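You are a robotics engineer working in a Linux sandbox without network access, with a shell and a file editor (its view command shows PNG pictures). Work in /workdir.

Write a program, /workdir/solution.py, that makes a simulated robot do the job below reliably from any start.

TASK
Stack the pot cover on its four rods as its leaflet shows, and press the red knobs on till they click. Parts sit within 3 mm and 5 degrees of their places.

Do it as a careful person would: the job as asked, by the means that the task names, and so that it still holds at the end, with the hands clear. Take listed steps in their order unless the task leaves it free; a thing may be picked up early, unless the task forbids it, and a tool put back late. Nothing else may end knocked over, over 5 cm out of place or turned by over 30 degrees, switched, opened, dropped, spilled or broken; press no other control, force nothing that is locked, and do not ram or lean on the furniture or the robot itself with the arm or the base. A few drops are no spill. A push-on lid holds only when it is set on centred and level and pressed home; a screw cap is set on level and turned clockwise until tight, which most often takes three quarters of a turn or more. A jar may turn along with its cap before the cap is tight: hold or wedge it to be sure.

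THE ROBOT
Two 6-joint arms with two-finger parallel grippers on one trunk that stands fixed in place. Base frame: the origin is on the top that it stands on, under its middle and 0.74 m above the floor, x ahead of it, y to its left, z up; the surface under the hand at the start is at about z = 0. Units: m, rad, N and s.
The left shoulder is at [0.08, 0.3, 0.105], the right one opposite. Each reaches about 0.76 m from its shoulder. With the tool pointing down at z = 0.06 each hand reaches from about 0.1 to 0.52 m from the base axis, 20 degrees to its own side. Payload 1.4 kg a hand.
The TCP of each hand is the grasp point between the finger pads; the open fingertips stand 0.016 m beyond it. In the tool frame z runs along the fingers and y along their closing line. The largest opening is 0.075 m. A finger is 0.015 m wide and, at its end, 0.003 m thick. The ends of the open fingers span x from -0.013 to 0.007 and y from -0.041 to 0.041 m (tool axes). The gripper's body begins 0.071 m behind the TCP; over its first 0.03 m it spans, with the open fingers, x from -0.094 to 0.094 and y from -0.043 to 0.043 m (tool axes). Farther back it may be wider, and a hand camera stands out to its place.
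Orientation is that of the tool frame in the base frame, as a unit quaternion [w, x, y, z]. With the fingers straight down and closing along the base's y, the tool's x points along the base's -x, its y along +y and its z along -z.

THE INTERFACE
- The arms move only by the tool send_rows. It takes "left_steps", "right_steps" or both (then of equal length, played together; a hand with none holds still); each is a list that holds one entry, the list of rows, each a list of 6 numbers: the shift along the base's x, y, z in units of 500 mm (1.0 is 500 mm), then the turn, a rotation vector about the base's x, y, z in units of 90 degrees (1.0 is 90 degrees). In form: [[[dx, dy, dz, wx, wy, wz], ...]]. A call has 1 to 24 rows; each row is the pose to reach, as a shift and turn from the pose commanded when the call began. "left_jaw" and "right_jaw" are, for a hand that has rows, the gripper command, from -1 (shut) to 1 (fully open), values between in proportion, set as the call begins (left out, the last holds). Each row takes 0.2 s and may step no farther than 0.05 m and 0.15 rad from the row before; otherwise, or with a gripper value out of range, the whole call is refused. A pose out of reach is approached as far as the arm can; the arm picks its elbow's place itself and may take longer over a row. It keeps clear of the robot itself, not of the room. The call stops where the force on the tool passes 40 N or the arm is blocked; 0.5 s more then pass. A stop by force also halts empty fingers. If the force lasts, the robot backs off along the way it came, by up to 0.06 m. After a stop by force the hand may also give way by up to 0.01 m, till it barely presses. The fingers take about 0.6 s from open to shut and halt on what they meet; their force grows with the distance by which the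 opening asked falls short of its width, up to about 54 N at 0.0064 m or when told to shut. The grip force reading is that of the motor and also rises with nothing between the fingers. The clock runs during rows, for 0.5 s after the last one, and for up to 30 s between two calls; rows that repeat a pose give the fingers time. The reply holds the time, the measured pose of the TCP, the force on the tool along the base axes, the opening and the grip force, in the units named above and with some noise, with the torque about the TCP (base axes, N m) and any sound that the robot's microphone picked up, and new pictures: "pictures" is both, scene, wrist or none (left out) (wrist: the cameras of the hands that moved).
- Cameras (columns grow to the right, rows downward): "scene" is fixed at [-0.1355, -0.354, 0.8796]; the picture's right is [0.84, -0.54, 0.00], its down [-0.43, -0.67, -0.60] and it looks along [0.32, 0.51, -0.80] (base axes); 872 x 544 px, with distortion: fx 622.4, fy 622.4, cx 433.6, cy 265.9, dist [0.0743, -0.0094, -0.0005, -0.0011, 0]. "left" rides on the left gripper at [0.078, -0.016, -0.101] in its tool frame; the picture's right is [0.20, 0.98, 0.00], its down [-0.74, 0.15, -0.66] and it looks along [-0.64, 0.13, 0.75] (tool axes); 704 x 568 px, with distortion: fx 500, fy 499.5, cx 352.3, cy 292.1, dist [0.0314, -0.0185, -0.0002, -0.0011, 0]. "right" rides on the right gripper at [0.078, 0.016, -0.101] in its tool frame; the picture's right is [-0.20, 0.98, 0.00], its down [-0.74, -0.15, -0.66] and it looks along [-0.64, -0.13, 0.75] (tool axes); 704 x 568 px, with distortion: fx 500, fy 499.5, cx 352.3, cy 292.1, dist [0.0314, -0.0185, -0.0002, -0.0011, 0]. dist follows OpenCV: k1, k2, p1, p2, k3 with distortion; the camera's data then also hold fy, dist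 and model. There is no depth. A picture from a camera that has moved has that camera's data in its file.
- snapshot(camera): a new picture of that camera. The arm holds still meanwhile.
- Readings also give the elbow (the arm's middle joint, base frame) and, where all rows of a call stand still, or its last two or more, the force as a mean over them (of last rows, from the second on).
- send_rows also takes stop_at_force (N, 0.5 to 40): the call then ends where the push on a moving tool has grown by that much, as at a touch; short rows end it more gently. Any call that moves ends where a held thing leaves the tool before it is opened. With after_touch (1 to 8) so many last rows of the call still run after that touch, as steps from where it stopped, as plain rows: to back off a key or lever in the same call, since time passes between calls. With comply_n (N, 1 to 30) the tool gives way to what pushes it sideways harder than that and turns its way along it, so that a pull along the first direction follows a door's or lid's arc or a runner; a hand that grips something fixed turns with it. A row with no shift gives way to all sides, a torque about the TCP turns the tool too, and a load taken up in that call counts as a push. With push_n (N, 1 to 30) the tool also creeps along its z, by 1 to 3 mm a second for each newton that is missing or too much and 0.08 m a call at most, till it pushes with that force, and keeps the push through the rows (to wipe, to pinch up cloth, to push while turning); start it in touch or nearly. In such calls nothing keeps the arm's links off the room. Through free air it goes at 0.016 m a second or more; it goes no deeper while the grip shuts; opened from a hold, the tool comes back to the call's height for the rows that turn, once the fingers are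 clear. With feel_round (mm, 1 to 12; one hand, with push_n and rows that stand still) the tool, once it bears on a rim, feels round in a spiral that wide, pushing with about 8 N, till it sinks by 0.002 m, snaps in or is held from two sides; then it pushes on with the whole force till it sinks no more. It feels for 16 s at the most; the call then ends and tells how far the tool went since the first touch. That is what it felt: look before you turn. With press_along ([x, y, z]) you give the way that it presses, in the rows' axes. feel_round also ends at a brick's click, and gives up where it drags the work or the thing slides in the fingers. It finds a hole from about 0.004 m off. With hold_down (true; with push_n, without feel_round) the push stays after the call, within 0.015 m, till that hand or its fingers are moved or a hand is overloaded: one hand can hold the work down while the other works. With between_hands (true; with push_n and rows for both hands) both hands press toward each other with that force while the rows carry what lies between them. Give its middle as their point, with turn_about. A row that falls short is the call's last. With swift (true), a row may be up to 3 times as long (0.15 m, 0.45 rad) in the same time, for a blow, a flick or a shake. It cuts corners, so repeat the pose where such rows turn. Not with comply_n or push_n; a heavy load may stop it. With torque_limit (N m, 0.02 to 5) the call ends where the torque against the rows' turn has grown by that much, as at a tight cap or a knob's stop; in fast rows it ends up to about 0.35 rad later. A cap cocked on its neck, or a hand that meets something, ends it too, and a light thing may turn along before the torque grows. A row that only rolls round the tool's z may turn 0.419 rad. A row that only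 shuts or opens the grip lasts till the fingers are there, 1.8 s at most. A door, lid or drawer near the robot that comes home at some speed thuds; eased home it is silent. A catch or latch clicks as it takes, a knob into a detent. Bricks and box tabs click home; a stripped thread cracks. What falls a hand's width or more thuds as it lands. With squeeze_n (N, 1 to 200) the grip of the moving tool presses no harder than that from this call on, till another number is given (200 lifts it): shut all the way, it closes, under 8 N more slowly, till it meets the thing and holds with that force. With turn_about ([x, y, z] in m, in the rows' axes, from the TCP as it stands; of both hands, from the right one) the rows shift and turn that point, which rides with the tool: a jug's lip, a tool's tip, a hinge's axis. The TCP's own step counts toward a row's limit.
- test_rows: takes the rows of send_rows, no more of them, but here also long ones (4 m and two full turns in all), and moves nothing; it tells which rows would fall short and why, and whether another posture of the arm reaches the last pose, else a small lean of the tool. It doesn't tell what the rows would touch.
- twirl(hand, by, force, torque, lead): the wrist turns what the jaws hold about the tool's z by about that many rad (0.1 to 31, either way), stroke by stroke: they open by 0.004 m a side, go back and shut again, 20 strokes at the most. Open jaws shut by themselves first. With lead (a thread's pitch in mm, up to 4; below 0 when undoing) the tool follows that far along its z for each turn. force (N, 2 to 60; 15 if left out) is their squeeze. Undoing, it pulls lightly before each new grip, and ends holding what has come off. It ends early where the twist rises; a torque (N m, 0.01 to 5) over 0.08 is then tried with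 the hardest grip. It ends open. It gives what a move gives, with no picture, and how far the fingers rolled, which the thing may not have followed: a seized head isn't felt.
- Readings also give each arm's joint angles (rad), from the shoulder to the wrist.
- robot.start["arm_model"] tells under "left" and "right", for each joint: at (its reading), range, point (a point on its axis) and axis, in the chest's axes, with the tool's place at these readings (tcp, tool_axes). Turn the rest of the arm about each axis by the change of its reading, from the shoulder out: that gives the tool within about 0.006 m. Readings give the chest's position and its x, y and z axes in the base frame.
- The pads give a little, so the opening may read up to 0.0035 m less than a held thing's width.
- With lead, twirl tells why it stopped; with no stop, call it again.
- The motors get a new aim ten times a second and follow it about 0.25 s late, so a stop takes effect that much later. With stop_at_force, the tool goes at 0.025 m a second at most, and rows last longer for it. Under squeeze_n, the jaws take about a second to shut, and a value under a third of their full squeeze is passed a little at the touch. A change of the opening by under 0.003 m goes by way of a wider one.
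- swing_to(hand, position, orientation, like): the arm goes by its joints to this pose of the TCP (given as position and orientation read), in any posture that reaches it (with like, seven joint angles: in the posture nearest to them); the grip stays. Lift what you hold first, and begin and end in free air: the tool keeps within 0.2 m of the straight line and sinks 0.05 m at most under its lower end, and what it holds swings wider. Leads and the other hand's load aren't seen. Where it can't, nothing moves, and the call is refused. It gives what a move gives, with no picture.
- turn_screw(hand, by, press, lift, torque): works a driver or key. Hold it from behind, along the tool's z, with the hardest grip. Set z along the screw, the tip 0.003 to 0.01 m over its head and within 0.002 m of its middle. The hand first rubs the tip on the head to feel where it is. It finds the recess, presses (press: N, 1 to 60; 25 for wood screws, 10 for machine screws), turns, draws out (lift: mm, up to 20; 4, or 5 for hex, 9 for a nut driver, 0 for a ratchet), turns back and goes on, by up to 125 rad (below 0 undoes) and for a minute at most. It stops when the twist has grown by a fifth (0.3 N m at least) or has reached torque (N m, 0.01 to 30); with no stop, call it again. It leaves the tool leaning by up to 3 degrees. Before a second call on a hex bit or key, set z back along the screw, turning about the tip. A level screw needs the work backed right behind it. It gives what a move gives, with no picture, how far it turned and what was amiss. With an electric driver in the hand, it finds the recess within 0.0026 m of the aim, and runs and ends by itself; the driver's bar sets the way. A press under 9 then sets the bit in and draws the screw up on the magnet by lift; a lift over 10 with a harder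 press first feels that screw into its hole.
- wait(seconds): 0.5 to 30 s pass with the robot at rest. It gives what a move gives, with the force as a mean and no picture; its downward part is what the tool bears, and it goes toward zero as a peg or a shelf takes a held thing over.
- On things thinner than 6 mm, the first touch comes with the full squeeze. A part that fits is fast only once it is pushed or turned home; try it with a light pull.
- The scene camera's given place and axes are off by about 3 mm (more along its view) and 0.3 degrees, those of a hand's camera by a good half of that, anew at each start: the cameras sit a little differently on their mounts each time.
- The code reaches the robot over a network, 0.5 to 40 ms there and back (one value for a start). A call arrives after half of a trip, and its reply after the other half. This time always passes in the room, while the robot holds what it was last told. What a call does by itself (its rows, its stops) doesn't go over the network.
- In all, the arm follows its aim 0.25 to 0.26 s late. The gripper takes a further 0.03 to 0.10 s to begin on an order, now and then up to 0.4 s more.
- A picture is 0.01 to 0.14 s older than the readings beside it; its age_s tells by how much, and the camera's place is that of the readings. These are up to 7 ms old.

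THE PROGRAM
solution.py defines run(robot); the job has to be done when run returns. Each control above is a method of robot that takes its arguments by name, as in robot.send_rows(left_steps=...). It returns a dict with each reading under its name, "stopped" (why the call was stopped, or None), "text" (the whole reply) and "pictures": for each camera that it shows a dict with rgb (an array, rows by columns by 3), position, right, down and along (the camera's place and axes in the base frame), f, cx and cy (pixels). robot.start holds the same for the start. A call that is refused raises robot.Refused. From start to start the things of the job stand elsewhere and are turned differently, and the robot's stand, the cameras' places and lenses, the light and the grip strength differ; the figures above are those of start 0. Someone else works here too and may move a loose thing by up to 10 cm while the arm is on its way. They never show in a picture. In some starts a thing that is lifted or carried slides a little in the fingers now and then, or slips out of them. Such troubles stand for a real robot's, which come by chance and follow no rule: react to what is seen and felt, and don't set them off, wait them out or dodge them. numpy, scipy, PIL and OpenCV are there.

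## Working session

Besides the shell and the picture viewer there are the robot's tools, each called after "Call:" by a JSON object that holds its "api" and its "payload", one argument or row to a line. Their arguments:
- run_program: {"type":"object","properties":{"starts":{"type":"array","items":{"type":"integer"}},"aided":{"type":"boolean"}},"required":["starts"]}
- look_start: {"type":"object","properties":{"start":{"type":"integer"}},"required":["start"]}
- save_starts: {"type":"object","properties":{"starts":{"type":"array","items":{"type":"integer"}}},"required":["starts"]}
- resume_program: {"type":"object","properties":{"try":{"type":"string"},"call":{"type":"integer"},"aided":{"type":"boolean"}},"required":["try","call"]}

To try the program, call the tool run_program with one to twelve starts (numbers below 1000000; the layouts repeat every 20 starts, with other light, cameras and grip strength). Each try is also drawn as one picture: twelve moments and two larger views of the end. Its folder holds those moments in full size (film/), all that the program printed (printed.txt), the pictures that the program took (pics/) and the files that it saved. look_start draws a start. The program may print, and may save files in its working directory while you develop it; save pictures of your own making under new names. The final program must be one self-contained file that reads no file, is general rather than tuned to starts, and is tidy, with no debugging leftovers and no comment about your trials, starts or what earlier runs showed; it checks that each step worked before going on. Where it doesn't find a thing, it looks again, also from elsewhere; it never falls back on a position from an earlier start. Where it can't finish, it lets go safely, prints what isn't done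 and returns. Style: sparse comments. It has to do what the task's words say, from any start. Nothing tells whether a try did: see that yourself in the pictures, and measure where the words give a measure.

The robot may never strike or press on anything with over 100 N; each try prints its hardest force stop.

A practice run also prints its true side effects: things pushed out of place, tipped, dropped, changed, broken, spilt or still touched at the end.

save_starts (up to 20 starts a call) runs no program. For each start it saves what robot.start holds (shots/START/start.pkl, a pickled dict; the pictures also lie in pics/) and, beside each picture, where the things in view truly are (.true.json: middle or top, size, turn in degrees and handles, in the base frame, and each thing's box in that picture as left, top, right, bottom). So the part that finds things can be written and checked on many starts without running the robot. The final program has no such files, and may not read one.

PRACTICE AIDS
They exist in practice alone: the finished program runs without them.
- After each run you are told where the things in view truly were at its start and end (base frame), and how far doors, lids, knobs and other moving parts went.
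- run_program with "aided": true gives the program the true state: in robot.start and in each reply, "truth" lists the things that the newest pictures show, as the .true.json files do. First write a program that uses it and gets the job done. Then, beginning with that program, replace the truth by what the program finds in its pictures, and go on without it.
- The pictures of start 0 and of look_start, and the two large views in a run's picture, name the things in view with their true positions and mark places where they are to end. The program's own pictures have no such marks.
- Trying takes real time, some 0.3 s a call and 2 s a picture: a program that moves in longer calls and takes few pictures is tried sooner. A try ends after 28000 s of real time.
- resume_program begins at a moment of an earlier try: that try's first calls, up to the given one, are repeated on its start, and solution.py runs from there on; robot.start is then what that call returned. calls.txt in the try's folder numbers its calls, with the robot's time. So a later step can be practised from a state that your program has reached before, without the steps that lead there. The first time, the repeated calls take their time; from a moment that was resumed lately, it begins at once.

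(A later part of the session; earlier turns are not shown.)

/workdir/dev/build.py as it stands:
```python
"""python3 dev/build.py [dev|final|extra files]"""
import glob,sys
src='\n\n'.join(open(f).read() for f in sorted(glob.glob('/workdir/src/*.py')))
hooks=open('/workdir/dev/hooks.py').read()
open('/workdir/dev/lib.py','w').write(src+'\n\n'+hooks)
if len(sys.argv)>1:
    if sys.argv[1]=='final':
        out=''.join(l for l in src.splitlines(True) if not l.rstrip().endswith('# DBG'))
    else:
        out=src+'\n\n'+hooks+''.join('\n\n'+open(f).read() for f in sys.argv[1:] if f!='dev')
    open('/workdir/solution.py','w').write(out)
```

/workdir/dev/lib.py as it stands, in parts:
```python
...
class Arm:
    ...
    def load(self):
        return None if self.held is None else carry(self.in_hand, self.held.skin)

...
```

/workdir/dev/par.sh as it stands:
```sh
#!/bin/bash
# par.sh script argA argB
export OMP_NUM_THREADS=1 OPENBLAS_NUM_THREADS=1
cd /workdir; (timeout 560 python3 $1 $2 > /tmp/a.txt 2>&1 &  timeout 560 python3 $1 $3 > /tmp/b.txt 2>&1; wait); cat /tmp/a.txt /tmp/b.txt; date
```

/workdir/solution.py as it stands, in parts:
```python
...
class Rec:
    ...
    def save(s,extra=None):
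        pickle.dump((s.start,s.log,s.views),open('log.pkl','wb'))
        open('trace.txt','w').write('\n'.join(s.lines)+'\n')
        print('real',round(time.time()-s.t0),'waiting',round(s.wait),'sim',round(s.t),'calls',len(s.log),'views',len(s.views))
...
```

```bash
cd /workdir && python3 dev/build.py final && wc -l solution.py && awk 'length>120' solution.py | head; grep -n -i -E "DBG|trace|truth|pickle|open\(" solution.py | head; diff /tmp/final_v3.py solution.py
```

```text
2434 solution.py
585:    doubt = view.focal[0] * np.sqrt(np.trace(cov[3:, 3:]) + np.trace(cov[:3, :3]) / depth ** 2)
860:    return fit.share ** 2 / (1000 / view.scale(middle) + 100 * np.sqrt(np.trace(view.doubt(middle)[:3, :3])))
1577a1578
> FAIR_COST = 5
1586c1587
<             self.lean, rise = np.array(list(itertools.product(leans, (0, 0.003, 0.0115)))).T
---
>             self.lean, rise = np.array(list(itertools.product(leans, (0, 0.003, 0.007, 0.0115)))).T
1617a1619,1622
> def cheapest(moves):
>     return min(filter(None, moves), key=lambda move: move.cost, default=None)
> 
> 
1815,1820c1820,1825
<     if move is None and part.is_knob and not upright:
<         # The knob is laid down again where it can be gripped from its dome's side, and so be stood up.
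<         lying = (spots[::2, None] @ about(Z, np.arange(0, 360, 30) * DEG) @ about(Y, np.pi / 2)).reshape(-1, 4, 4)
<         cost = np.where(np.abs(GRIPS[True].lean + 50 * DEG) < 0.01, GRIPS[True].cost, np.inf)
<         move = best_relay(world, holds, lying, False, {arm: cost, arm.other: cost})
<     return move
---
>     if upright or not part.is_knob or (move and move.cost < FAIR_COST):
>         return move
>     # The knob may be laid down again where it can be gripped from its dome's side, and so be stood up.
>     lying = (spots[::2, None] @ about(Z, np.arange(0, 360, 30) * DEG) @ about(Y, np.pi / 2)).reshape(-1, 4, 4)
>     cost = np.where(np.abs(GRIPS[True].lean + 50 * DEG) < 0.01, GRIPS[True].cost + 2, np.inf)
>     return cheapest([move, best_relay(world, holds, lying, False, {arm: cost, arm.other: cost})])
1838c1843
< def plan_move(world, arms, parts, seats, busy):
---
> def plan_move(world, arms, parts, seats, handicap):
1839a1845,1849
>     @functools.cache
>     def picks(part, cramped):
>         return [[dataclasses.replace(move, cost=move.cost + handicap[arm] + 2 * cramped - part.match)
>                  for move in pick_options(arm, part, cramped)] for arm in arms]
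> 
1843,1854c1853,1860
<     picks = {part: [pick_options(arm, part) for arm in arms] for part in parts}
<     for move in (move for part in parts for options in picks[part] for move in options):
<         move.cost += 0.7 * (move.arm is not busy) - move.part.match
<     moves = [dataclasses.replace(move, cost=move.cost + cost, goal=goal, seat=seat)
<              for part in parts if part.tilt() < 0.6 for arm, options in zip(arms, picks[part])
<              for move, cost, goal, seat in zip(options, *seatings[arm]) if np.isfinite(move.cost + cost)]
<     if moves:
<         return min(moves, key=lambda move: move.cost)
<     relays = (plan_relay(world, picks[part], seatings)
<               for part in sorted(parts, key=lambda p: len(p.failures) - p.match))
<     cramped = (plan_relay(world, [pick_options(arm, part, cramped=True) for arm in arms], seatings) for part in parts)
<     return next(filter(None, itertools.chain(relays, cramped)), None)
---
>     best = cheapest(dataclasses.replace(move, cost=move.cost + cost, goal=goal, seat=seat)
>                     for part in parts if part.tilt() < 0.6 for arm, options in zip(arms, picks(part, False))
>                     for move, cost, goal, seat in zip(options, *seatings[arm]) if np.isfinite(move.cost + cost))
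>     for cramped, part in itertools.product((False, True), sorted(parts, key=lambda p: len(p.failures) - p.match)):
>         if best and (best.seat or best.cost < FAIR_COST):
>             break
>         best = cheapest([best, plan_relay(world, picks(part, cramped), seatings)])
>     return best
1870c1876
< def plan_rescue(world, arms, kind, busy):
---
> def plan_rescue(world, arms, kind, handicap):
1876c1882
<                 move = plan_move(world, arms, [part], seats, busy)
---
>                 move = plan_move(world, arms, [part], seats, handicap)
2154,2156c2160,2162
<         for _ in range(6):
<             move = (plan_rescue(world, self.arms, kind, self.busy)
<                     or plan_move(world, self.arms, parts, seats, self.busy))
---
>         for reluctance in (0.7, 0.7, 3, 10, 10, 10):
>             handicap = {arm: reluctance * (arm is not self.busy) for arm in self.arms}
>             move = plan_rescue(world, self.arms, kind, handicap) or plan_move(world, self.arms, parts, seats, handicap)
2159c2165
<                 move = (plan_move(world, self.arms, parts, seats, self.busy)
---
>                 move = (plan_move(world, self.arms, parts, seats, handicap)
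2274c2280
<         for depth in (0.005, 0.010, 0.016, 0.024):
---
>         for depth in (0.005, 0.008, 0.011, 0.014):
```

```bash
cd /workdir && python3 dev/build.py >/dev/null; bash dev/par.sh dev/mock.py "[41,10]" "[203,46]" 2>&1 | tail -20; python3 dev/build.py final; cp solution.py /tmp/final_v4.py; rm -rf /tmp/src_v4; cp -r src /tmp/src_v4 2>/dev/null || ls
```

```text
41 10 sim 321 cpu 37 pics 71 [] ['the knob has left the fingers.']
10 10 sim 389 cpu 44 pics 77 [] []
203 10 sim 363 cpu 28 pics 74 [] []
46 10 sim 408 cpu 58 pics 83 ['touch -5'] ['the blue slat has left the fingers.', 'the knob has left the fingers.']
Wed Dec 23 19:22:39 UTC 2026
```

Call:
{"api": "run_program", "payload": {
  "starts": [231,232,233,234,235,236,237,238,239,242,243,244]
}}

```text
start 231: the program ran to its end; ended at 531 s after 261 calls; force stops 0; side effects: none; picture: runs/024_start231/film.png
truly, at the start (base frame, m): yellow slat middle [0.414, 0.225, 0.027], turned -167.0 degrees; yellow slat middle [0.202, -0.155, 0.027], turned -23.0 degrees; blue slat middle [0.303, 0.404, 0.027], turned 86.0 degrees; blue slat middle [0.485, -0.078, 0.027], turned -79.0 degrees; white slat middle [0.47, 0.405, 0.027], turned -135.0 degrees; white slat middle [0.315, -0.301, 0.027], turned 9.0 degrees; post knob middle [0.249, 0.388, 0.026], turned -132.0 degrees; post knob middle [0.455, 0.136, 0.026], turned -56.0 degrees; post knob middle [0.176, 0.155, 0.014], turned -58.0 degrees; post knob middle [0.171, -0.088, 0.013], turned 102.0 degrees; slat board middle [0.36, 0.05, 0.01], turned -90.0 degrees; pot cover floor middle [0.315, 0.05, 0.071], turned -90.0 degrees; pot cover leaflet middle [0.639, 0.047, 0.133], turned -90.0 degrees
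truly, at the end (base frame, m): yellow slat middle [0.25, 0.05, 0.043], turned 90.0 degrees; yellow slat middle [0.379, 0.051, 0.043], turned -90.0 degrees; blue slat middle [0.316, 0.114, 0.073], turned 0.0 degrees; blue slat middle [0.315, -0.014, 0.073], turned 0.0 degrees; white slat middle [0.25, 0.049, 0.103], turned 90.0 degrees; white slat middle [0.38, 0.049, 0.103], turned 90.0 degrees; post knob middle [0.251, -0.014, 0.132], turned 155.0 degrees; post knob middle [0.379, 0.114, 0.132], turned -44.0 degrees; post knob middle [0.251, 0.114, 0.132], turned -121.0 degrees; post knob middle [0.379, -0.014, 0.132], turned 90.0 degrees; pot cover floor middle [0.315, 0.05, 0.071], turned -90.0 degrees
Trouble: the knob is not where it was seen.
The pot cover is stacked.

start 232: the program ran to its end; ended at 488 s after 242 calls; force stops 0; side effects: none; picture: runs/024_start232/film.png
truly, at the start (base frame, m): yellow slat middle [0.178, -0.039, 0.015], turned 92.0 degrees; yellow slat middle [0.462, -0.489, 0.027], turned -135.0 degrees; blue slat middle [0.458, 0.044, 0.027], turned -94.0 degrees; blue slat middle [0.427, -0.321, 0.027], turned 137.0 degrees; white slat middle [0.213, 0.181, 0.027], turned -177.0 degrees; white slat middle [0.247, -0.351, 0.027], turned -73.0 degrees; post knob middle [0.145, 0.114, 0.013], turned 171.0 degrees; post knob middle [0.174, -0.214, 0.014], turned -169.0 degrees; post knob middle [0.345, -0.494, 0.026], turned -47.0 degrees; post knob middle [0.166, -0.154, 0.014], turned 106.0 degrees; slat board middle [0.36, -0.15, 0.01], turned -90.0 degrees; pot cover floor middle [0.315, -0.15, 0.071], turned -90.0 degrees; pot cover leaflet middle [0.642, -0.174, 0.133], turned -90.0 degrees
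truly, at the end (base frame, m): yellow slat middle [0.38, -0.15, 0.043], turned 90.0 degrees; yellow slat middle [0.252, -0.151, 0.043], turned -90.0 degrees; blue slat middle [0.315, -0.086, 0.073], turned -180.0 degrees; blue slat middle [0.316, -0.213, 0.073], turned -180.0 degrees; white slat middle [0.38, -0.149, 0.103], turned -90.0 degrees; white slat middle [0.252, -0.15, 0.103], turned 90.0 degrees; post knob middle [0.379, -0.086, 0.132], turned -134.0 degrees; post knob middle [0.252, -0.214, 0.132], turned 134.0 degrees; post knob middle [0.251, -0.086, 0.132], turned 75.0 degrees; post knob middle [0.38, -0.214, 0.132], turned -134.0 degrees; pot cover floor middle [0.316, -0.15, 0.071], turned -90.0 degrees; slat board middle [0.36, -0.15, 0.01], turned -90.0 degrees
The pot cover is stacked.

start 233: the program ran to its end; ended at 479 s after 256 calls; force stops 0; side effects: none; picture: runs/024_start233/film.png
truly, at the start (base frame, m): yellow slat middle [0.395, 0.075, 0.027], turned 0.0 degrees; yellow slat middle [0.209, -0.303, 0.027], turned -2.0 degrees; blue slat middle [0.179, 0.158, 0.015], turned -88.0 degrees; blue slat middle [0.296, -0.473, 0.027], turned -157.0 degrees; white slat middle [0.395, 0.01, 0.027], turned 0.0 degrees; white slat middle [0.485, -0.457, 0.027], turned 160.0 degrees; post knob middle [0.161, 0.012, 0.014], turned 43.0 degrees; post knob middle [0.462, -0.078, 0.026], turned 12.0 degrees; post knob middle [0.439, -0.13, 0.026], turned -103.0 degrees; post knob middle [0.168, -0.193, 0.014], turned 129.0 degrees; slat board middle [0.36, -0.15, 0.01], turned -90.0 degrees; pot cover floor middle [0.315, -0.15, 0.071], turned -90.0 degrees; pot cover leaflet middle [0.647, -0.098, 0.133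], turned -92.0 degrees
truly, at the end (base frame, m): yellow slat middle [0.251, -0.15, 0.043], turned 90.0 degrees; yellow slat middle [0.379, -0.151, 0.043], turned 90.0 degrees; blue slat middle [0.315, -0.087, 0.073], turned -180.0 degrees; blue slat middle [0.314, -0.215, 0.073], turned 180.0 degrees; white slat middle [0.379, -0.151, 0.103], turned 90.0 degrees; white slat middle [0.251, -0.151, 0.103], turned -90.0 degrees; post knob middle [0.251, -0.086, 0.132], turned 75.0 degrees; post knob middle [0.379, -0.086, 0.132], turned 110.0 degrees; post knob middle [0.251, -0.214, 0.132], turned -73.0 degrees; post knob middle [0.379, -0.214, 0.132], turned -103.0 degrees; pot cover floor middle [0.315, -0.15, 0.071], turned -90.0 degrees; slat board middle [0.36, -0.15, 0.01], turned -90.0 degrees
The pot cover is stacked.

start 234: the program ran to its end; ended at 569 s after 292 calls; force stops 0; side effects: none; picture: runs/024_start234/film.png
truly, at the start (base frame, m): yellow slat middle [0.178, 0.096, 0.02], turned -87.0 degrees; yellow slat middle [0.483, -0.487, 0.027], turned 144.0 degrees; blue slat middle [0.358, 0.208, 0.027], turned 162.0 degrees; blue slat middle [0.164, -0.433, 0.022], turned -115.0 degrees; white slat middle [0.439, 0.025, 0.027], turned -121.0 degrees; white slat middle [0.421, -0.287, 0.027], turned 1.0 degrees; post knob middle [0.324, -0.007, 0.026], turned 62.0 degrees; post knob middle [0.153, -0.218, 0.013], turned 21.0 degrees; post knob middle [0.348, -0.389, 0.026], turned -68.0 degrees; post knob middle [0.156, -0.081, 0.014], turned 103.0 degrees; slat board middle [0.36, -0.15, 0.01], turned -90.0 degrees; pot cover floor middle [0.315, -0.15, 0.071], turned -90.0 degrees; pot cover leaflet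 middle [0.643, -0.123, 0.133], turned -93.0 degrees
truly, at the end (base frame, m): yellow slat middle [0.25, -0.149, 0.043], turned -90.0 degrees; yellow slat middle [0.378, -0.15, 0.043], turned -90.0 degrees; blue slat middle [0.314, -0.086, 0.073], turned -180.0 degrees; blue slat middle [0.314, -0.215, 0.073], turned 0.0 degrees; white slat middle [0.251, -0.149, 0.103], turned -90.0 degrees; white slat middle [0.378, -0.15, 0.103], turned 90.0 degrees; post knob middle [0.25, -0.214, 0.132], turned -11.0 degrees; post knob middle [0.379, -0.086, 0.132], turned -78.0 degrees; post knob middle [0.251, -0.086, 0.132], turned 48.0 degrees; post knob middle [0.378, -0.214, 0.132], turned 20.0 degrees; pot cover floor middle [0.315, -0.15, 0.071], turned -90.0 degrees; slat board middle [0.36, -0.15, 0.01], turned -90.0 degrees
Trouble: the white slat has left the fingers.
Trouble: a move of the right arm stopped in row 2 (right hand): the held thing left the tool; the commanded pose is now the measured one.
Trouble: the white slat is no longer where it was seen.
Trouble: the fingers met something on their way to the knob.
Trouble: the fingers met something on their way to the knob.
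The pot cover is stacked.

start 235: the program ran to its end; ended at 460 s after 237 calls; force stops 0; side effects: none; picture: runs/024_start235/film.png
truly, at the start (base frame, m): yellow slat middle [0.174, 0.458, 0.023], turned -122.0 degrees; yellow slat middle [0.434, -0.224, 0.027], turned -115.0 degrees; blue slat middle [0.353, 0.497, 0.027], turned 25.0 degrees; blue slat middle [0.278, -0.171, 0.027], turned 10.0 degrees; white slat middle [0.337, -0.012, 0.027], turned -7.0 degrees; white slat middle [0.434, -0.102, 0.027], turned -175.0 degrees; post knob middle [0.414, 0.313, 0.026], turned -101.0 degrees; post knob middle [0.332, 0.329, 0.026], turned 116.0 degrees; post knob middle [0.161, -0.089, 0.014], turned 176.0 degrees; post knob middle [0.448, 0.041, 0.026], turned 74.0 degrees; slat board middle [0.36, 0.15, 0.01], turned -90.0 degrees; pot cover floor middle [0.315, 0.15, 0.071], turned -90.0 degrees; pot cover leaflet middle [0.631, 0.184, 0.133], turned -90.0 degrees
truly, at the end (base frame, m): yellow slat middle [0.379, 0.151, 0.043], turned 90.0 degrees; yellow slat middle [0.252, 0.15, 0.043], turned -90.0 degrees; blue slat middle [0.316, 0.214, 0.073], turned 0.0 degrees; blue slat middle [0.315, 0.086, 0.073], turned 0.0 degrees; white slat middle [0.251, 0.15, 0.103], turned -90.0 degrees; white slat middle [0.379, 0.15, 0.103], turned 90.0 degrees; post knob middle [0.379, 0.086, 0.132], turned 175.0 degrees; post knob middle [0.251, 0.086, 0.132], turned 22.0 degrees; post knob middle [0.379, 0.214, 0.132], turned -121.0 degrees; post knob middle [0.251, 0.214, 0.132], turned 55.0 degrees; pot cover floor middle [0.315, 0.15, 0.071], turned -90.0 degrees; slat board middle [0.36, 0.15, 0.01], turned -90.0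 degrees
The pot cover is stacked.

start 236: the program ran to its end; ended at 454 s after 233 calls; force stops 0; side effects: none; picture: runs/024_start236/film.png
truly, at the start (base frame, m): yellow slat middle [0.395, 0.225, 0.027], turned 0.0 degrees; yellow slat middle [0.384, -0.25, 0.027], turned 171.0 degrees; blue slat middle [0.382, 0.335, 0.027], turned 62.0 degrees; blue slat middle [0.462, -0.045, 0.027], turned 88.0 degrees; white slat middle [0.166, 0.173, 0.015], turned -76.0 degrees; white slat middle [0.423, -0.378, 0.027], turned 27.0 degrees; post knob middle [0.468, 0.298, 0.026], turned -103.0 degrees; post knob middle [0.26, 0.331, 0.026], turned -70.0 degrees; post knob middle [0.274, -0.32, 0.026], turned -111.0 degrees; post knob middle [0.166, -0.237, 0.014], turned -154.0 degrees; slat board middle [0.36, 0.0, 0.01], turned -90.0 degrees; pot cover floor middle [0.315, 0.0, 0.071], turned -90.0 degrees; pot cover leaflet middle [0.646, 0.003, 0.133], turned -88.0 degrees
truly, at the end (base frame, m): yellow slat middle [0.251, 0.0, 0.043], turned -90.0 degrees; yellow slat middle [0.379, 0.001, 0.043], turned -90.0 degrees; blue slat middle [0.316, 0.065, 0.073], turned 0.0 degrees; blue slat middle [0.315, -0.064, 0.073], turned 0.0 degrees; white slat middle [0.379, 0.0, 0.103], turned -90.0 degrees; white slat middle [0.251, 0.0, 0.103], turned 90.0 degrees; post knob middle [0.379, 0.064, 0.132], turned 172.0 degrees; post knob middle [0.251, 0.064, 0.132], turned 136.0 degrees; post knob middle [0.251, -0.064, 0.132], turned 12.0 degrees; post knob middle [0.379, -0.064, 0.132], turned 151.0 degrees
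The pot cover is stacked.

start 237: the program ran to its end; ended at 613 s after 300 calls; force stops 0; side effects: none; picture: runs/024_start237/film.png
truly, at the start (base frame, m): yellow slat middle [0.461, 0.134, 0.027], turned 100.0 degrees; yellow slat middle [0.415, -0.501, 0.027], turned -102.0 degrees; blue slat middle [0.336, 0.181, 0.027], turned -24.0 degrees; blue slat middle [0.395, -0.31, 0.027], turned 0.0 degrees; white slat middle [0.395, 0.01, 0.027], turned 0.0 degrees; white slat middle [0.172, -0.466, 0.023], turned -121.0 degrees; post knob middle [0.129, -0.034, 0.012], turned 49.0 degrees; post knob middle [0.168, 0.087, 0.014], turned -156.0 degrees; post knob middle [0.287, -0.486, 0.026], turned -83.0 degrees; post knob middle [0.184, -0.334, 0.014], turned 27.0 degrees; slat board middle [0.36, -0.15, 0.01], turned -90.0 degrees; pot cover floor middle [0.315, -0.15, 0.071], turned -90.0 degrees; pot cover leaflet middle [0.641, -0.12, 0.133], turned -92.0 degrees
truly, at the end (base frame, m): yellow slat middle [0.379, -0.149, 0.043], turned 90.0 degrees; yellow slat middle [0.251, -0.149, 0.043], turned 90.0 degrees; blue slat middle [0.315, -0.085, 0.073], turned 0.0 degrees; blue slat middle [0.316, -0.214, 0.073], turned 0.0 degrees; white slat middle [0.251, -0.15, 0.103], turned -90.0 degrees; white slat middle [0.379, -0.15, 0.103], turned 90.0 degrees; post knob middle [0.251, -0.214, 0.132], turned 14.0 degrees; post knob middle [0.379, -0.086, 0.132], turned -86.0 degrees; post knob middle [0.251, -0.086, 0.132], turned 53.0 degrees; post knob middle [0.379, -0.214, 0.132], turned -12.0 degrees; pot cover floor middle [0.315, -0.15, 0.071], turned -90.0 degrees; slat board middle [0.36, -0.15, 0.01], turned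 -90.0 degrees
Trouble: the knob is no longer where it was seen.
The pot cover is stacked.

start 238: the program ran to its end; ended at 620 s after 312 calls; force stops 0; side effects: none; picture: runs/024_start238/film.png
truly, at the start (base frame, m): yellow slat middle [0.395, 0.175, 0.027], turned 0.0 degrees; yellow slat middle [0.166, -0.128, 0.022], turned -120.0 degrees; blue slat middle [0.302, 0.286, 0.027], turned -155.0 degrees; blue slat middle [0.468, -0.275, 0.027], turned -100.0 degrees; white slat middle [0.484, 0.041, 0.027], turned 96.0 degrees; white slat middle [0.311, -0.424, 0.027], turned -164.0 degrees; post knob middle [0.163, 0.155, 0.014], turned 100.0 degrees; post knob middle [0.416, 0.249, 0.026], turned -4.0 degrees; post knob middle [0.165, 0.113, 0.013], turned -30.0 degrees; post knob middle [0.285, -0.354, 0.026], turned 87.0 degrees; slat board middle [0.36, -0.05, 0.01], turned -90.0 degrees; pot cover floor middle [0.315, -0.05, 0.071], turned -90.0 degrees; pot cover leaflet middle [0.638, -0.038, 0.133], turned -92.0 degrees
truly, at the end (base frame, m): yellow slat middle [0.25, -0.05, 0.043], turned -90.0 degrees; yellow slat middle [0.38, -0.051, 0.043], turned -90.0 degrees; blue slat middle [0.315, 0.014, 0.073], turned -180.0 degrees; blue slat middle [0.314, -0.115, 0.073], turned 0.0 degrees; white slat middle [0.379, -0.051, 0.103], turned 90.0 degrees; white slat middle [0.251, -0.051, 0.103], turned -90.0 degrees; post knob middle [0.251, 0.014, 0.132], turned 149.0 degrees; post knob middle [0.379, 0.014, 0.132], turned -70.0 degrees; post knob middle [0.379, -0.114, 0.132], turned 81.0 degrees; post knob middle [0.251, -0.114, 0.132], turned 175.0 degrees
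Trouble: the blue slat is no longer where it was seen.
Trouble: the knob is not where it was seen.
Trouble: the knob is not where it was seen.
Trouble: no knob was found.
The pot cover is stacked.

start 239: the program ran to its end; ended at 526 s after 264 calls; force stops 0; side effects: none; picture: runs/024_start239/film.png
truly, at the start (base frame, m): yellow slat middle [0.441, 0.235, 0.027], turned -121.0 degrees; yellow slat middle [0.196, -0.284, 0.027], turned 120.0 degrees; blue slat middle [0.296, 0.296, 0.027], turned -149.0 degrees; blue slat middle [0.382, -0.359, 0.027], turned -7.0 degrees; white slat middle [0.42, 0.093, 0.027], turned 20.0 degrees; white slat middle [0.369, -0.219, 0.027], turned 126.0 degrees; post knob middle [0.125, 0.184, 0.013], turned 82.0 degrees; post knob middle [0.183, -0.142, 0.018], turned -6.0 degrees; post knob middle [0.457, -0.101, 0.026], turned 147.0 degrees; post knob middle [0.205, -0.023, 0.026], turned 18.0 degrees; slat board middle [0.36, -0.05, 0.01], turned -90.0 degrees; pot cover floor middle [0.315, -0.05, 0.071], turned -90.0 degrees; pot cover leaflet middle [0.646, -0.099, 0.133], turned -88.0 degrees
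truly, at the end (base frame, m): yellow slat middle [0.252, -0.05, 0.043], turned 90.0 degrees; yellow slat middle [0.379, -0.05, 0.043], turned -90.0 degrees; blue slat middle [0.315, 0.014, 0.073], turned 180.0 degrees; blue slat middle [0.314, -0.113, 0.073], turned 0.0 degrees; white slat middle [0.251, -0.051, 0.103], turned -90.0 degrees; white slat middle [0.379, -0.05, 0.103], turned -90.0 degrees; post knob middle [0.379, 0.014, 0.132], turned 32.0 degrees; post knob middle [0.379, -0.114, 0.132], turned -96.0 degrees; post knob middle [0.251, -0.114, 0.132], turned 137.0 degrees
The pot cover is stacked.

start 242: the program ran to its end; ended at 505 s after 239 calls; force stops 0; side effects: none; picture: runs/024_start242/film.png
truly, at the start (base frame, m): yellow slat middle [0.477, 0.127, 0.027], turned 89.0 degrees; yellow slat middle [0.395, -0.14, 0.027], turned 0.0 degrees; blue slat middle [0.179, 0.18, 0.015], turned -93.0 degrees; blue slat middle [0.236, -0.025, 0.027], turned -124.0 degrees; white slat middle [0.395, 0.31, 0.027], turned 0.0 degrees; white slat middle [0.395, -0.075, 0.027], turned 0.0 degrees; post knob middle [0.426, 0.146, 0.026], turned -53.0 degrees; post knob middle [0.156, 0.347, 0.014], turned -112.0 degrees; post knob middle [0.241, -0.201, 0.026], turned 105.0 degrees; post knob middle [0.393, -0.22, 0.026], turned 89.0 degrees; slat board middle [0.36, 0.15, 0.01], turned -90.0 degrees; pot cover floor middle [0.315, 0.15, 0.071], turned -90.0 degrees; pot cover leaflet middle [0.65, 0.085, 0.133], turned -90.0 degrees
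truly, at the end (base frame, m): yellow slat middle [0.252, 0.15, 0.043], turned 90.0 degrees; yellow slat middle [0.38, 0.149, 0.043], turned -90.0 degrees; blue slat middle [0.314, 0.086, 0.073], turned 0.0 degrees; blue slat middle [0.315, 0.215, 0.073], turned 0.0 degrees; white slat middle [0.251, 0.15, 0.103], turned -90.0 degrees; white slat middle [0.379, 0.15, 0.103], turned -90.0 degrees; post knob middle [0.251, 0.214, 0.132], turned -127.0 degrees; post knob middle [0.379, 0.214, 0.132], turned -86.0 degrees; post knob middle [0.251, 0.086, 0.132], turned 80.0 degrees; post knob middle [0.379, 0.086, 0.132], turned 146.0 degrees; pot cover floor middle [0.315, 0.15, 0.071], turned -90.0 degrees; slat board middle [0.36, 0.15, 0.01], turned -90.0 degrees
Trouble: the yellow slat is not where it was seen.
Trouble: the white slat has left the fingers.
The pot cover is stacked.

start 243: the program ran to its end; ended at 490 s after 249 calls; force stops 0; side effects: none; picture: runs/024_start243/film.png
truly, at the start (base frame, m): yellow slat middle [0.395, 0.075, 0.027], turned 0.0 degrees; yellow slat middle [0.395, -0.44, 0.027], turned 0.0 degrees; blue slat middle [0.417, 0.193, 0.027], turned -180.0 degrees; blue slat middle [0.357, -0.536, 0.026], turned 149.0 degrees; white slat middle [0.395, 0.01, 0.027], turned 0.0 degrees; white slat middle [0.432, -0.291, 0.027], turned -25.0 degrees; post knob middle [0.157, 0.026, 0.014], turned -116.0 degrees; post knob middle [0.344, 0.126, 0.026], turned -157.0 degrees; post knob middle [0.407, -0.391, 0.026], turned -124.0 degrees; pot cover floor middle [0.315, -0.15, 0.071], turned -90.0 degrees; slat board middle [0.36, -0.15, 0.01], turned -90.0 degrees
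truly, at the end (base frame, m): yellow slat middle [0.379, -0.15, 0.043], turned 90.0 degrees; yellow slat middle [0.25, -0.15, 0.043], turned 90.0 degrees; blue slat middle [0.316, -0.086, 0.073], turned 180.0 degrees; blue slat middle [0.314, -0.214, 0.073], turned 180.0 degrees; white slat middle [0.251, -0.151, 0.103], turned -90.0 degrees; white slat middle [0.379, -0.15, 0.103], turned 90.0 degrees; post knob middle [0.251, -0.086, 0.132], turned -96.0 degrees; post knob middle [0.251, -0.214, 0.132], turned -145.0 degrees; post knob middle [0.379, -0.086, 0.132], turned -120.0 degrees; post knob middle [0.379, -0.214, 0.132], turned -89.0 degrees; pot cover floor middle [0.315, -0.15, 0.071], turned -90.0 degrees; slat board middle [0.36, -0.15, 0.01], turned -90.0 degrees
Trouble: the yellow slat is not where it was seen.
The pot cover is stacked.

start 244: the program ran to its end; ended at 521 s after 263 calls; force stops 0; side effects: none; picture: runs/024_start244/film.png
truly, at the start (base frame, m): yellow slat middle [0.395, 0.175, 0.027], turned 0.0 degrees; yellow slat middle [0.417, -0.442, 0.024], turned 170.0 degrees; blue slat middle [0.401, 0.087, 0.027], turned 21.0 degrees; blue slat middle [0.241, -0.352, 0.027], turned -8.0 degrees; white slat middle [0.401, 0.326, 0.027], turned -146.0 degrees; white slat middle [0.317, -0.202, 0.027], turned 5.0 degrees; post knob middle [0.165, 0.116, 0.014], turned -67.0 degrees; post knob middle [0.155, 0.298, 0.013], turned 155.0 degrees; post knob middle [0.183, -0.203, 0.014], turned -47.0 degrees; post knob middle [0.461, -0.138, 0.026], turned 179.0 degrees; slat board middle [0.36, -0.05, 0.01], turned -90.0 degrees; pot cover floor middle [0.315, -0.05, 0.071], turned -90.0 degrees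; pot cover leaflet middle [0.638, -0.07, 0.133], turned -89.0 degrees
truly, at the end (base frame, m): yellow slat middle [0.379, -0.049, 0.043], turned -90.0 degrees; yellow slat middle [0.252, -0.05, 0.043], turned -90.0 degrees; blue slat middle [0.315, 0.014, 0.073], turned 0.0 degrees; blue slat middle [0.315, -0.114, 0.073], turned 0.0 degrees; white slat middle [0.38, -0.05, 0.103], turned 90.0 degrees; white slat middle [0.252, -0.05, 0.103], turned 90.0 degrees; post knob middle [0.251, 0.014, 0.132], turned -160.0 degrees; post knob middle [0.379, 0.014, 0.132], turned -22.0 degrees; post knob middle [0.379, -0.114, 0.132], turned 27.0 degrees; post knob middle [0.251, -0.114, 0.132], turned -115.0 degrees; pot cover floor middle [0.315, -0.05, 0.071], turned -90.0 degrees; slat board middle [0.36, -0.05, 0.01], turned -90.0 degrees
The pot cover is stacked.
```

```bash
cd /workdir && ls runs/024_start239/ runs/024_start239/film; ls runs/024_start239/pics | tail -16; tail -8 runs/024_start239/calls.txt
```

```text
runs/024_start239/:
calls.txt
film
film.png
pics
printed.txt
solution.py

runs/024_start239/film:
00_0s.png
01_21s.png
02_56s.png
03_94s.png
04_128s.png
05_160s.png
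06_205s.png
07_242s.png
08_302s.png
09_379s.png
10_446s.png
11_526s.png
264_left.json
264_left.png
271_left.json
271_left.png
281_right.json
281_right.png
283_right.json
283_right.png
289_right.json
289_right.png
291_right.json
291_right.png
293_right.json
293_right.png
300_right.json
300_right.png
257 515.3 s send_rows
258 516.9 s send_rows
259 517.6 s send_rows
260 518.9 s send_rows
261 519.6 s send_rows
262 520.9 s send_rows
263 521.6 s send_rows
264 525.8 s send_rows
```

View /workdir/runs/024_start239/film.png

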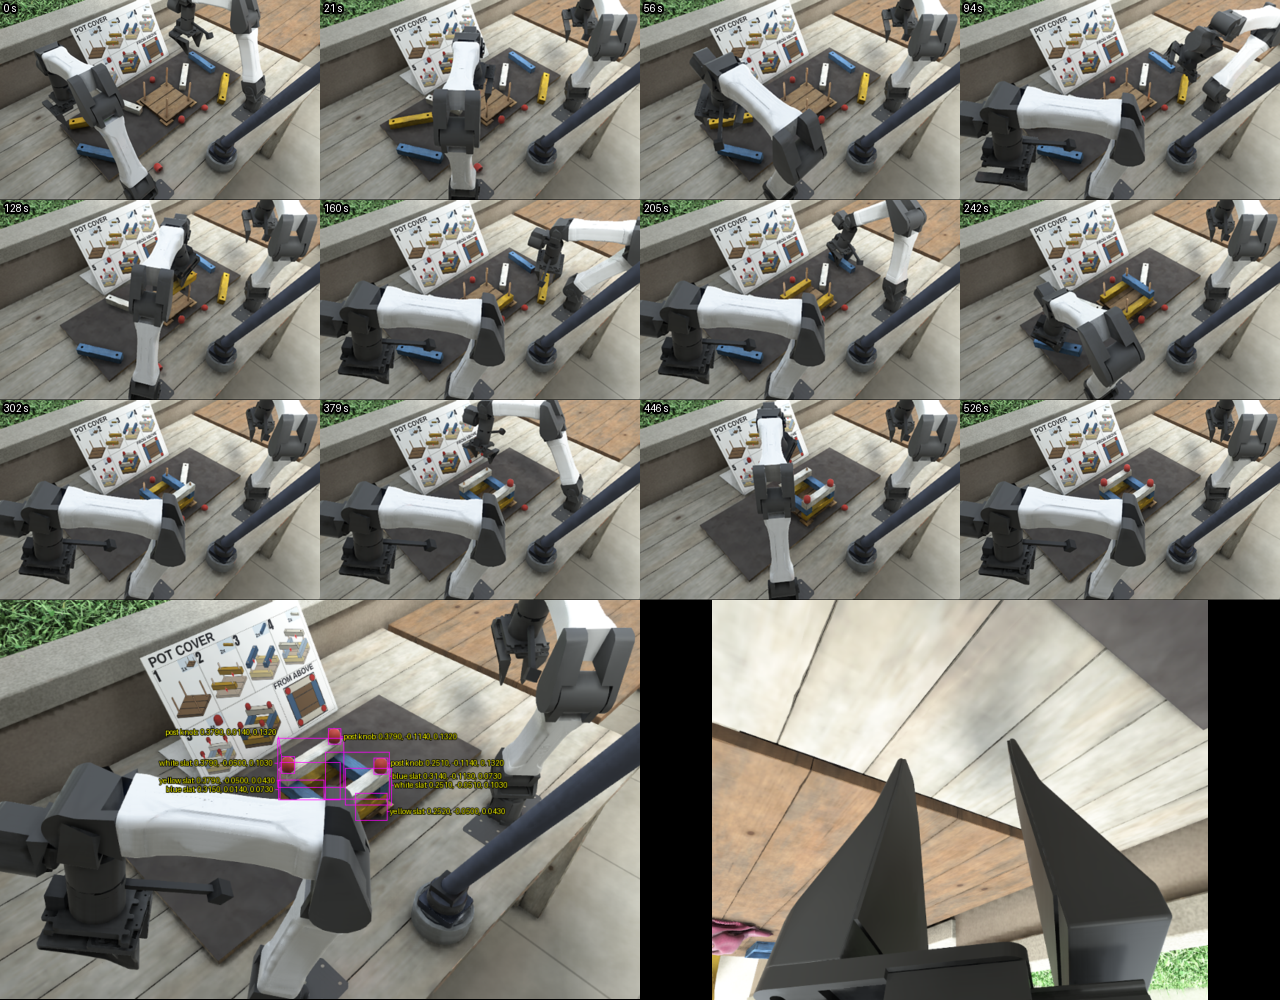

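```bash
cd /workdir && python3 -c "
from PIL import Image
import glob
fs=sorted(glob.glob('runs/024_start239/pics/*.png'))[-4:]
print(fs)
ims=[Image.open(f).convert('RGB').resize((600,484)) for f in fs]
m=Image.new('RGB',(1200,968))
for i,im in enumerate(ims): m.paste(im,((i%2)*600,(i//2)*484))
m.save('/tmp/m239.png')
"; cmp solution.py /tmp/final_v4.py && cmp solution.py runs/024_start239/solution.py && echo same
```

```text
['runs/024_start239/pics/289_right.png', 'runs/024_start239/pics/291_right.png', 'runs/024_start239/pics/293_right.png', 'runs/024_start239/pics/300_right.png']
same
```

View /tmp/m239.png

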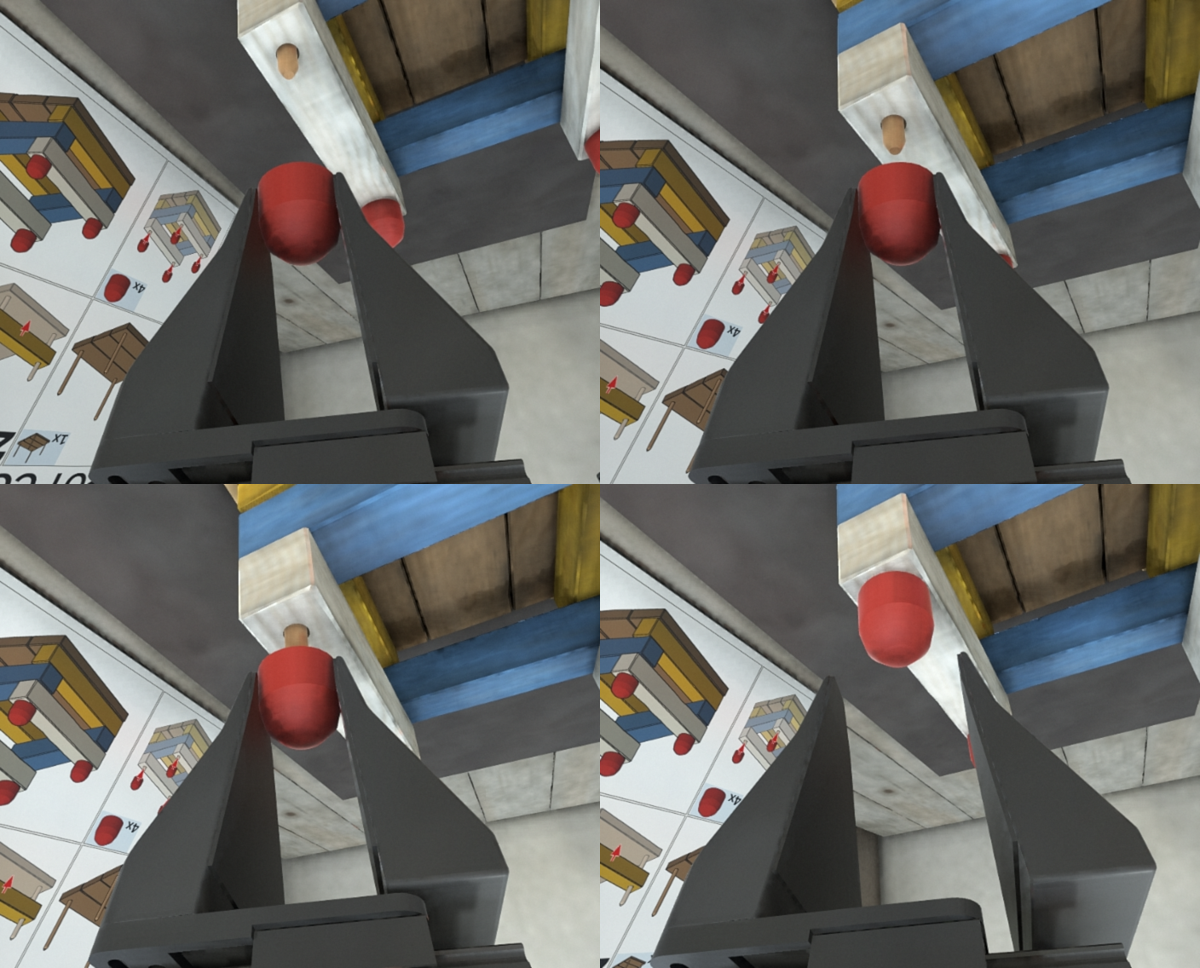

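```bash
cd /workdir && python3 -c "
from PIL import Image, ImageDraw
import glob, json, numpy as np
fs=sorted(glob.glob('runs/024_start239/pics/*.png'))
P=np.array([0.251,0.014,0.132])
sel=[]
for f in fs[-45:]:
    j=json.load(open(f[:-4]+'.json'))
    if 'position' not in j: print(f,j.keys()); continue
    d=P-np.array(j['position']); z=d@np.array(j['along'])
    if z<=0.02: continue
    u=j['cx']+j['f']*(d@np.array(j['right']))/z; v=j['cy']+j['f']*(d@np.array(j['down']))/z
    if 0<u<704 and 0<v<520: sel.append((f,u,v)); print(f,round(u),round(v),round(z,3))
sel=sel[-6:]
m=Image.new('RGB',(1500,808))
for i,(f,u,v) in enumerate(sel):
    im=Image.open(f).convert('RGB'); d=ImageDraw.Draw(im); d.ellipse((u-6,v-6,u+6,v+6),outline='lime',width=3); d.text((5,5),f[-14:],fill='yellow')
    m.paste(im.resize((500,404)),((i%3)*500,(i//3)*404))
m.save('/tmp/m239.png')
"
```

```text
runs/024_start239/pics/123_left.png 464 6 0.1
runs/024_start239/pics/125_left.png 459 43 0.094
runs/024_start239/pics/183_right.png 82 171 0.13
runs/024_start239/pics/214_right.png 330 103 0.171
runs/024_start239/pics/216_right.png 341 179 0.153
runs/024_start239/pics/218_right.png 342 210 0.147
runs/024_start239/pics/224_right.png 339 172 0.153
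```

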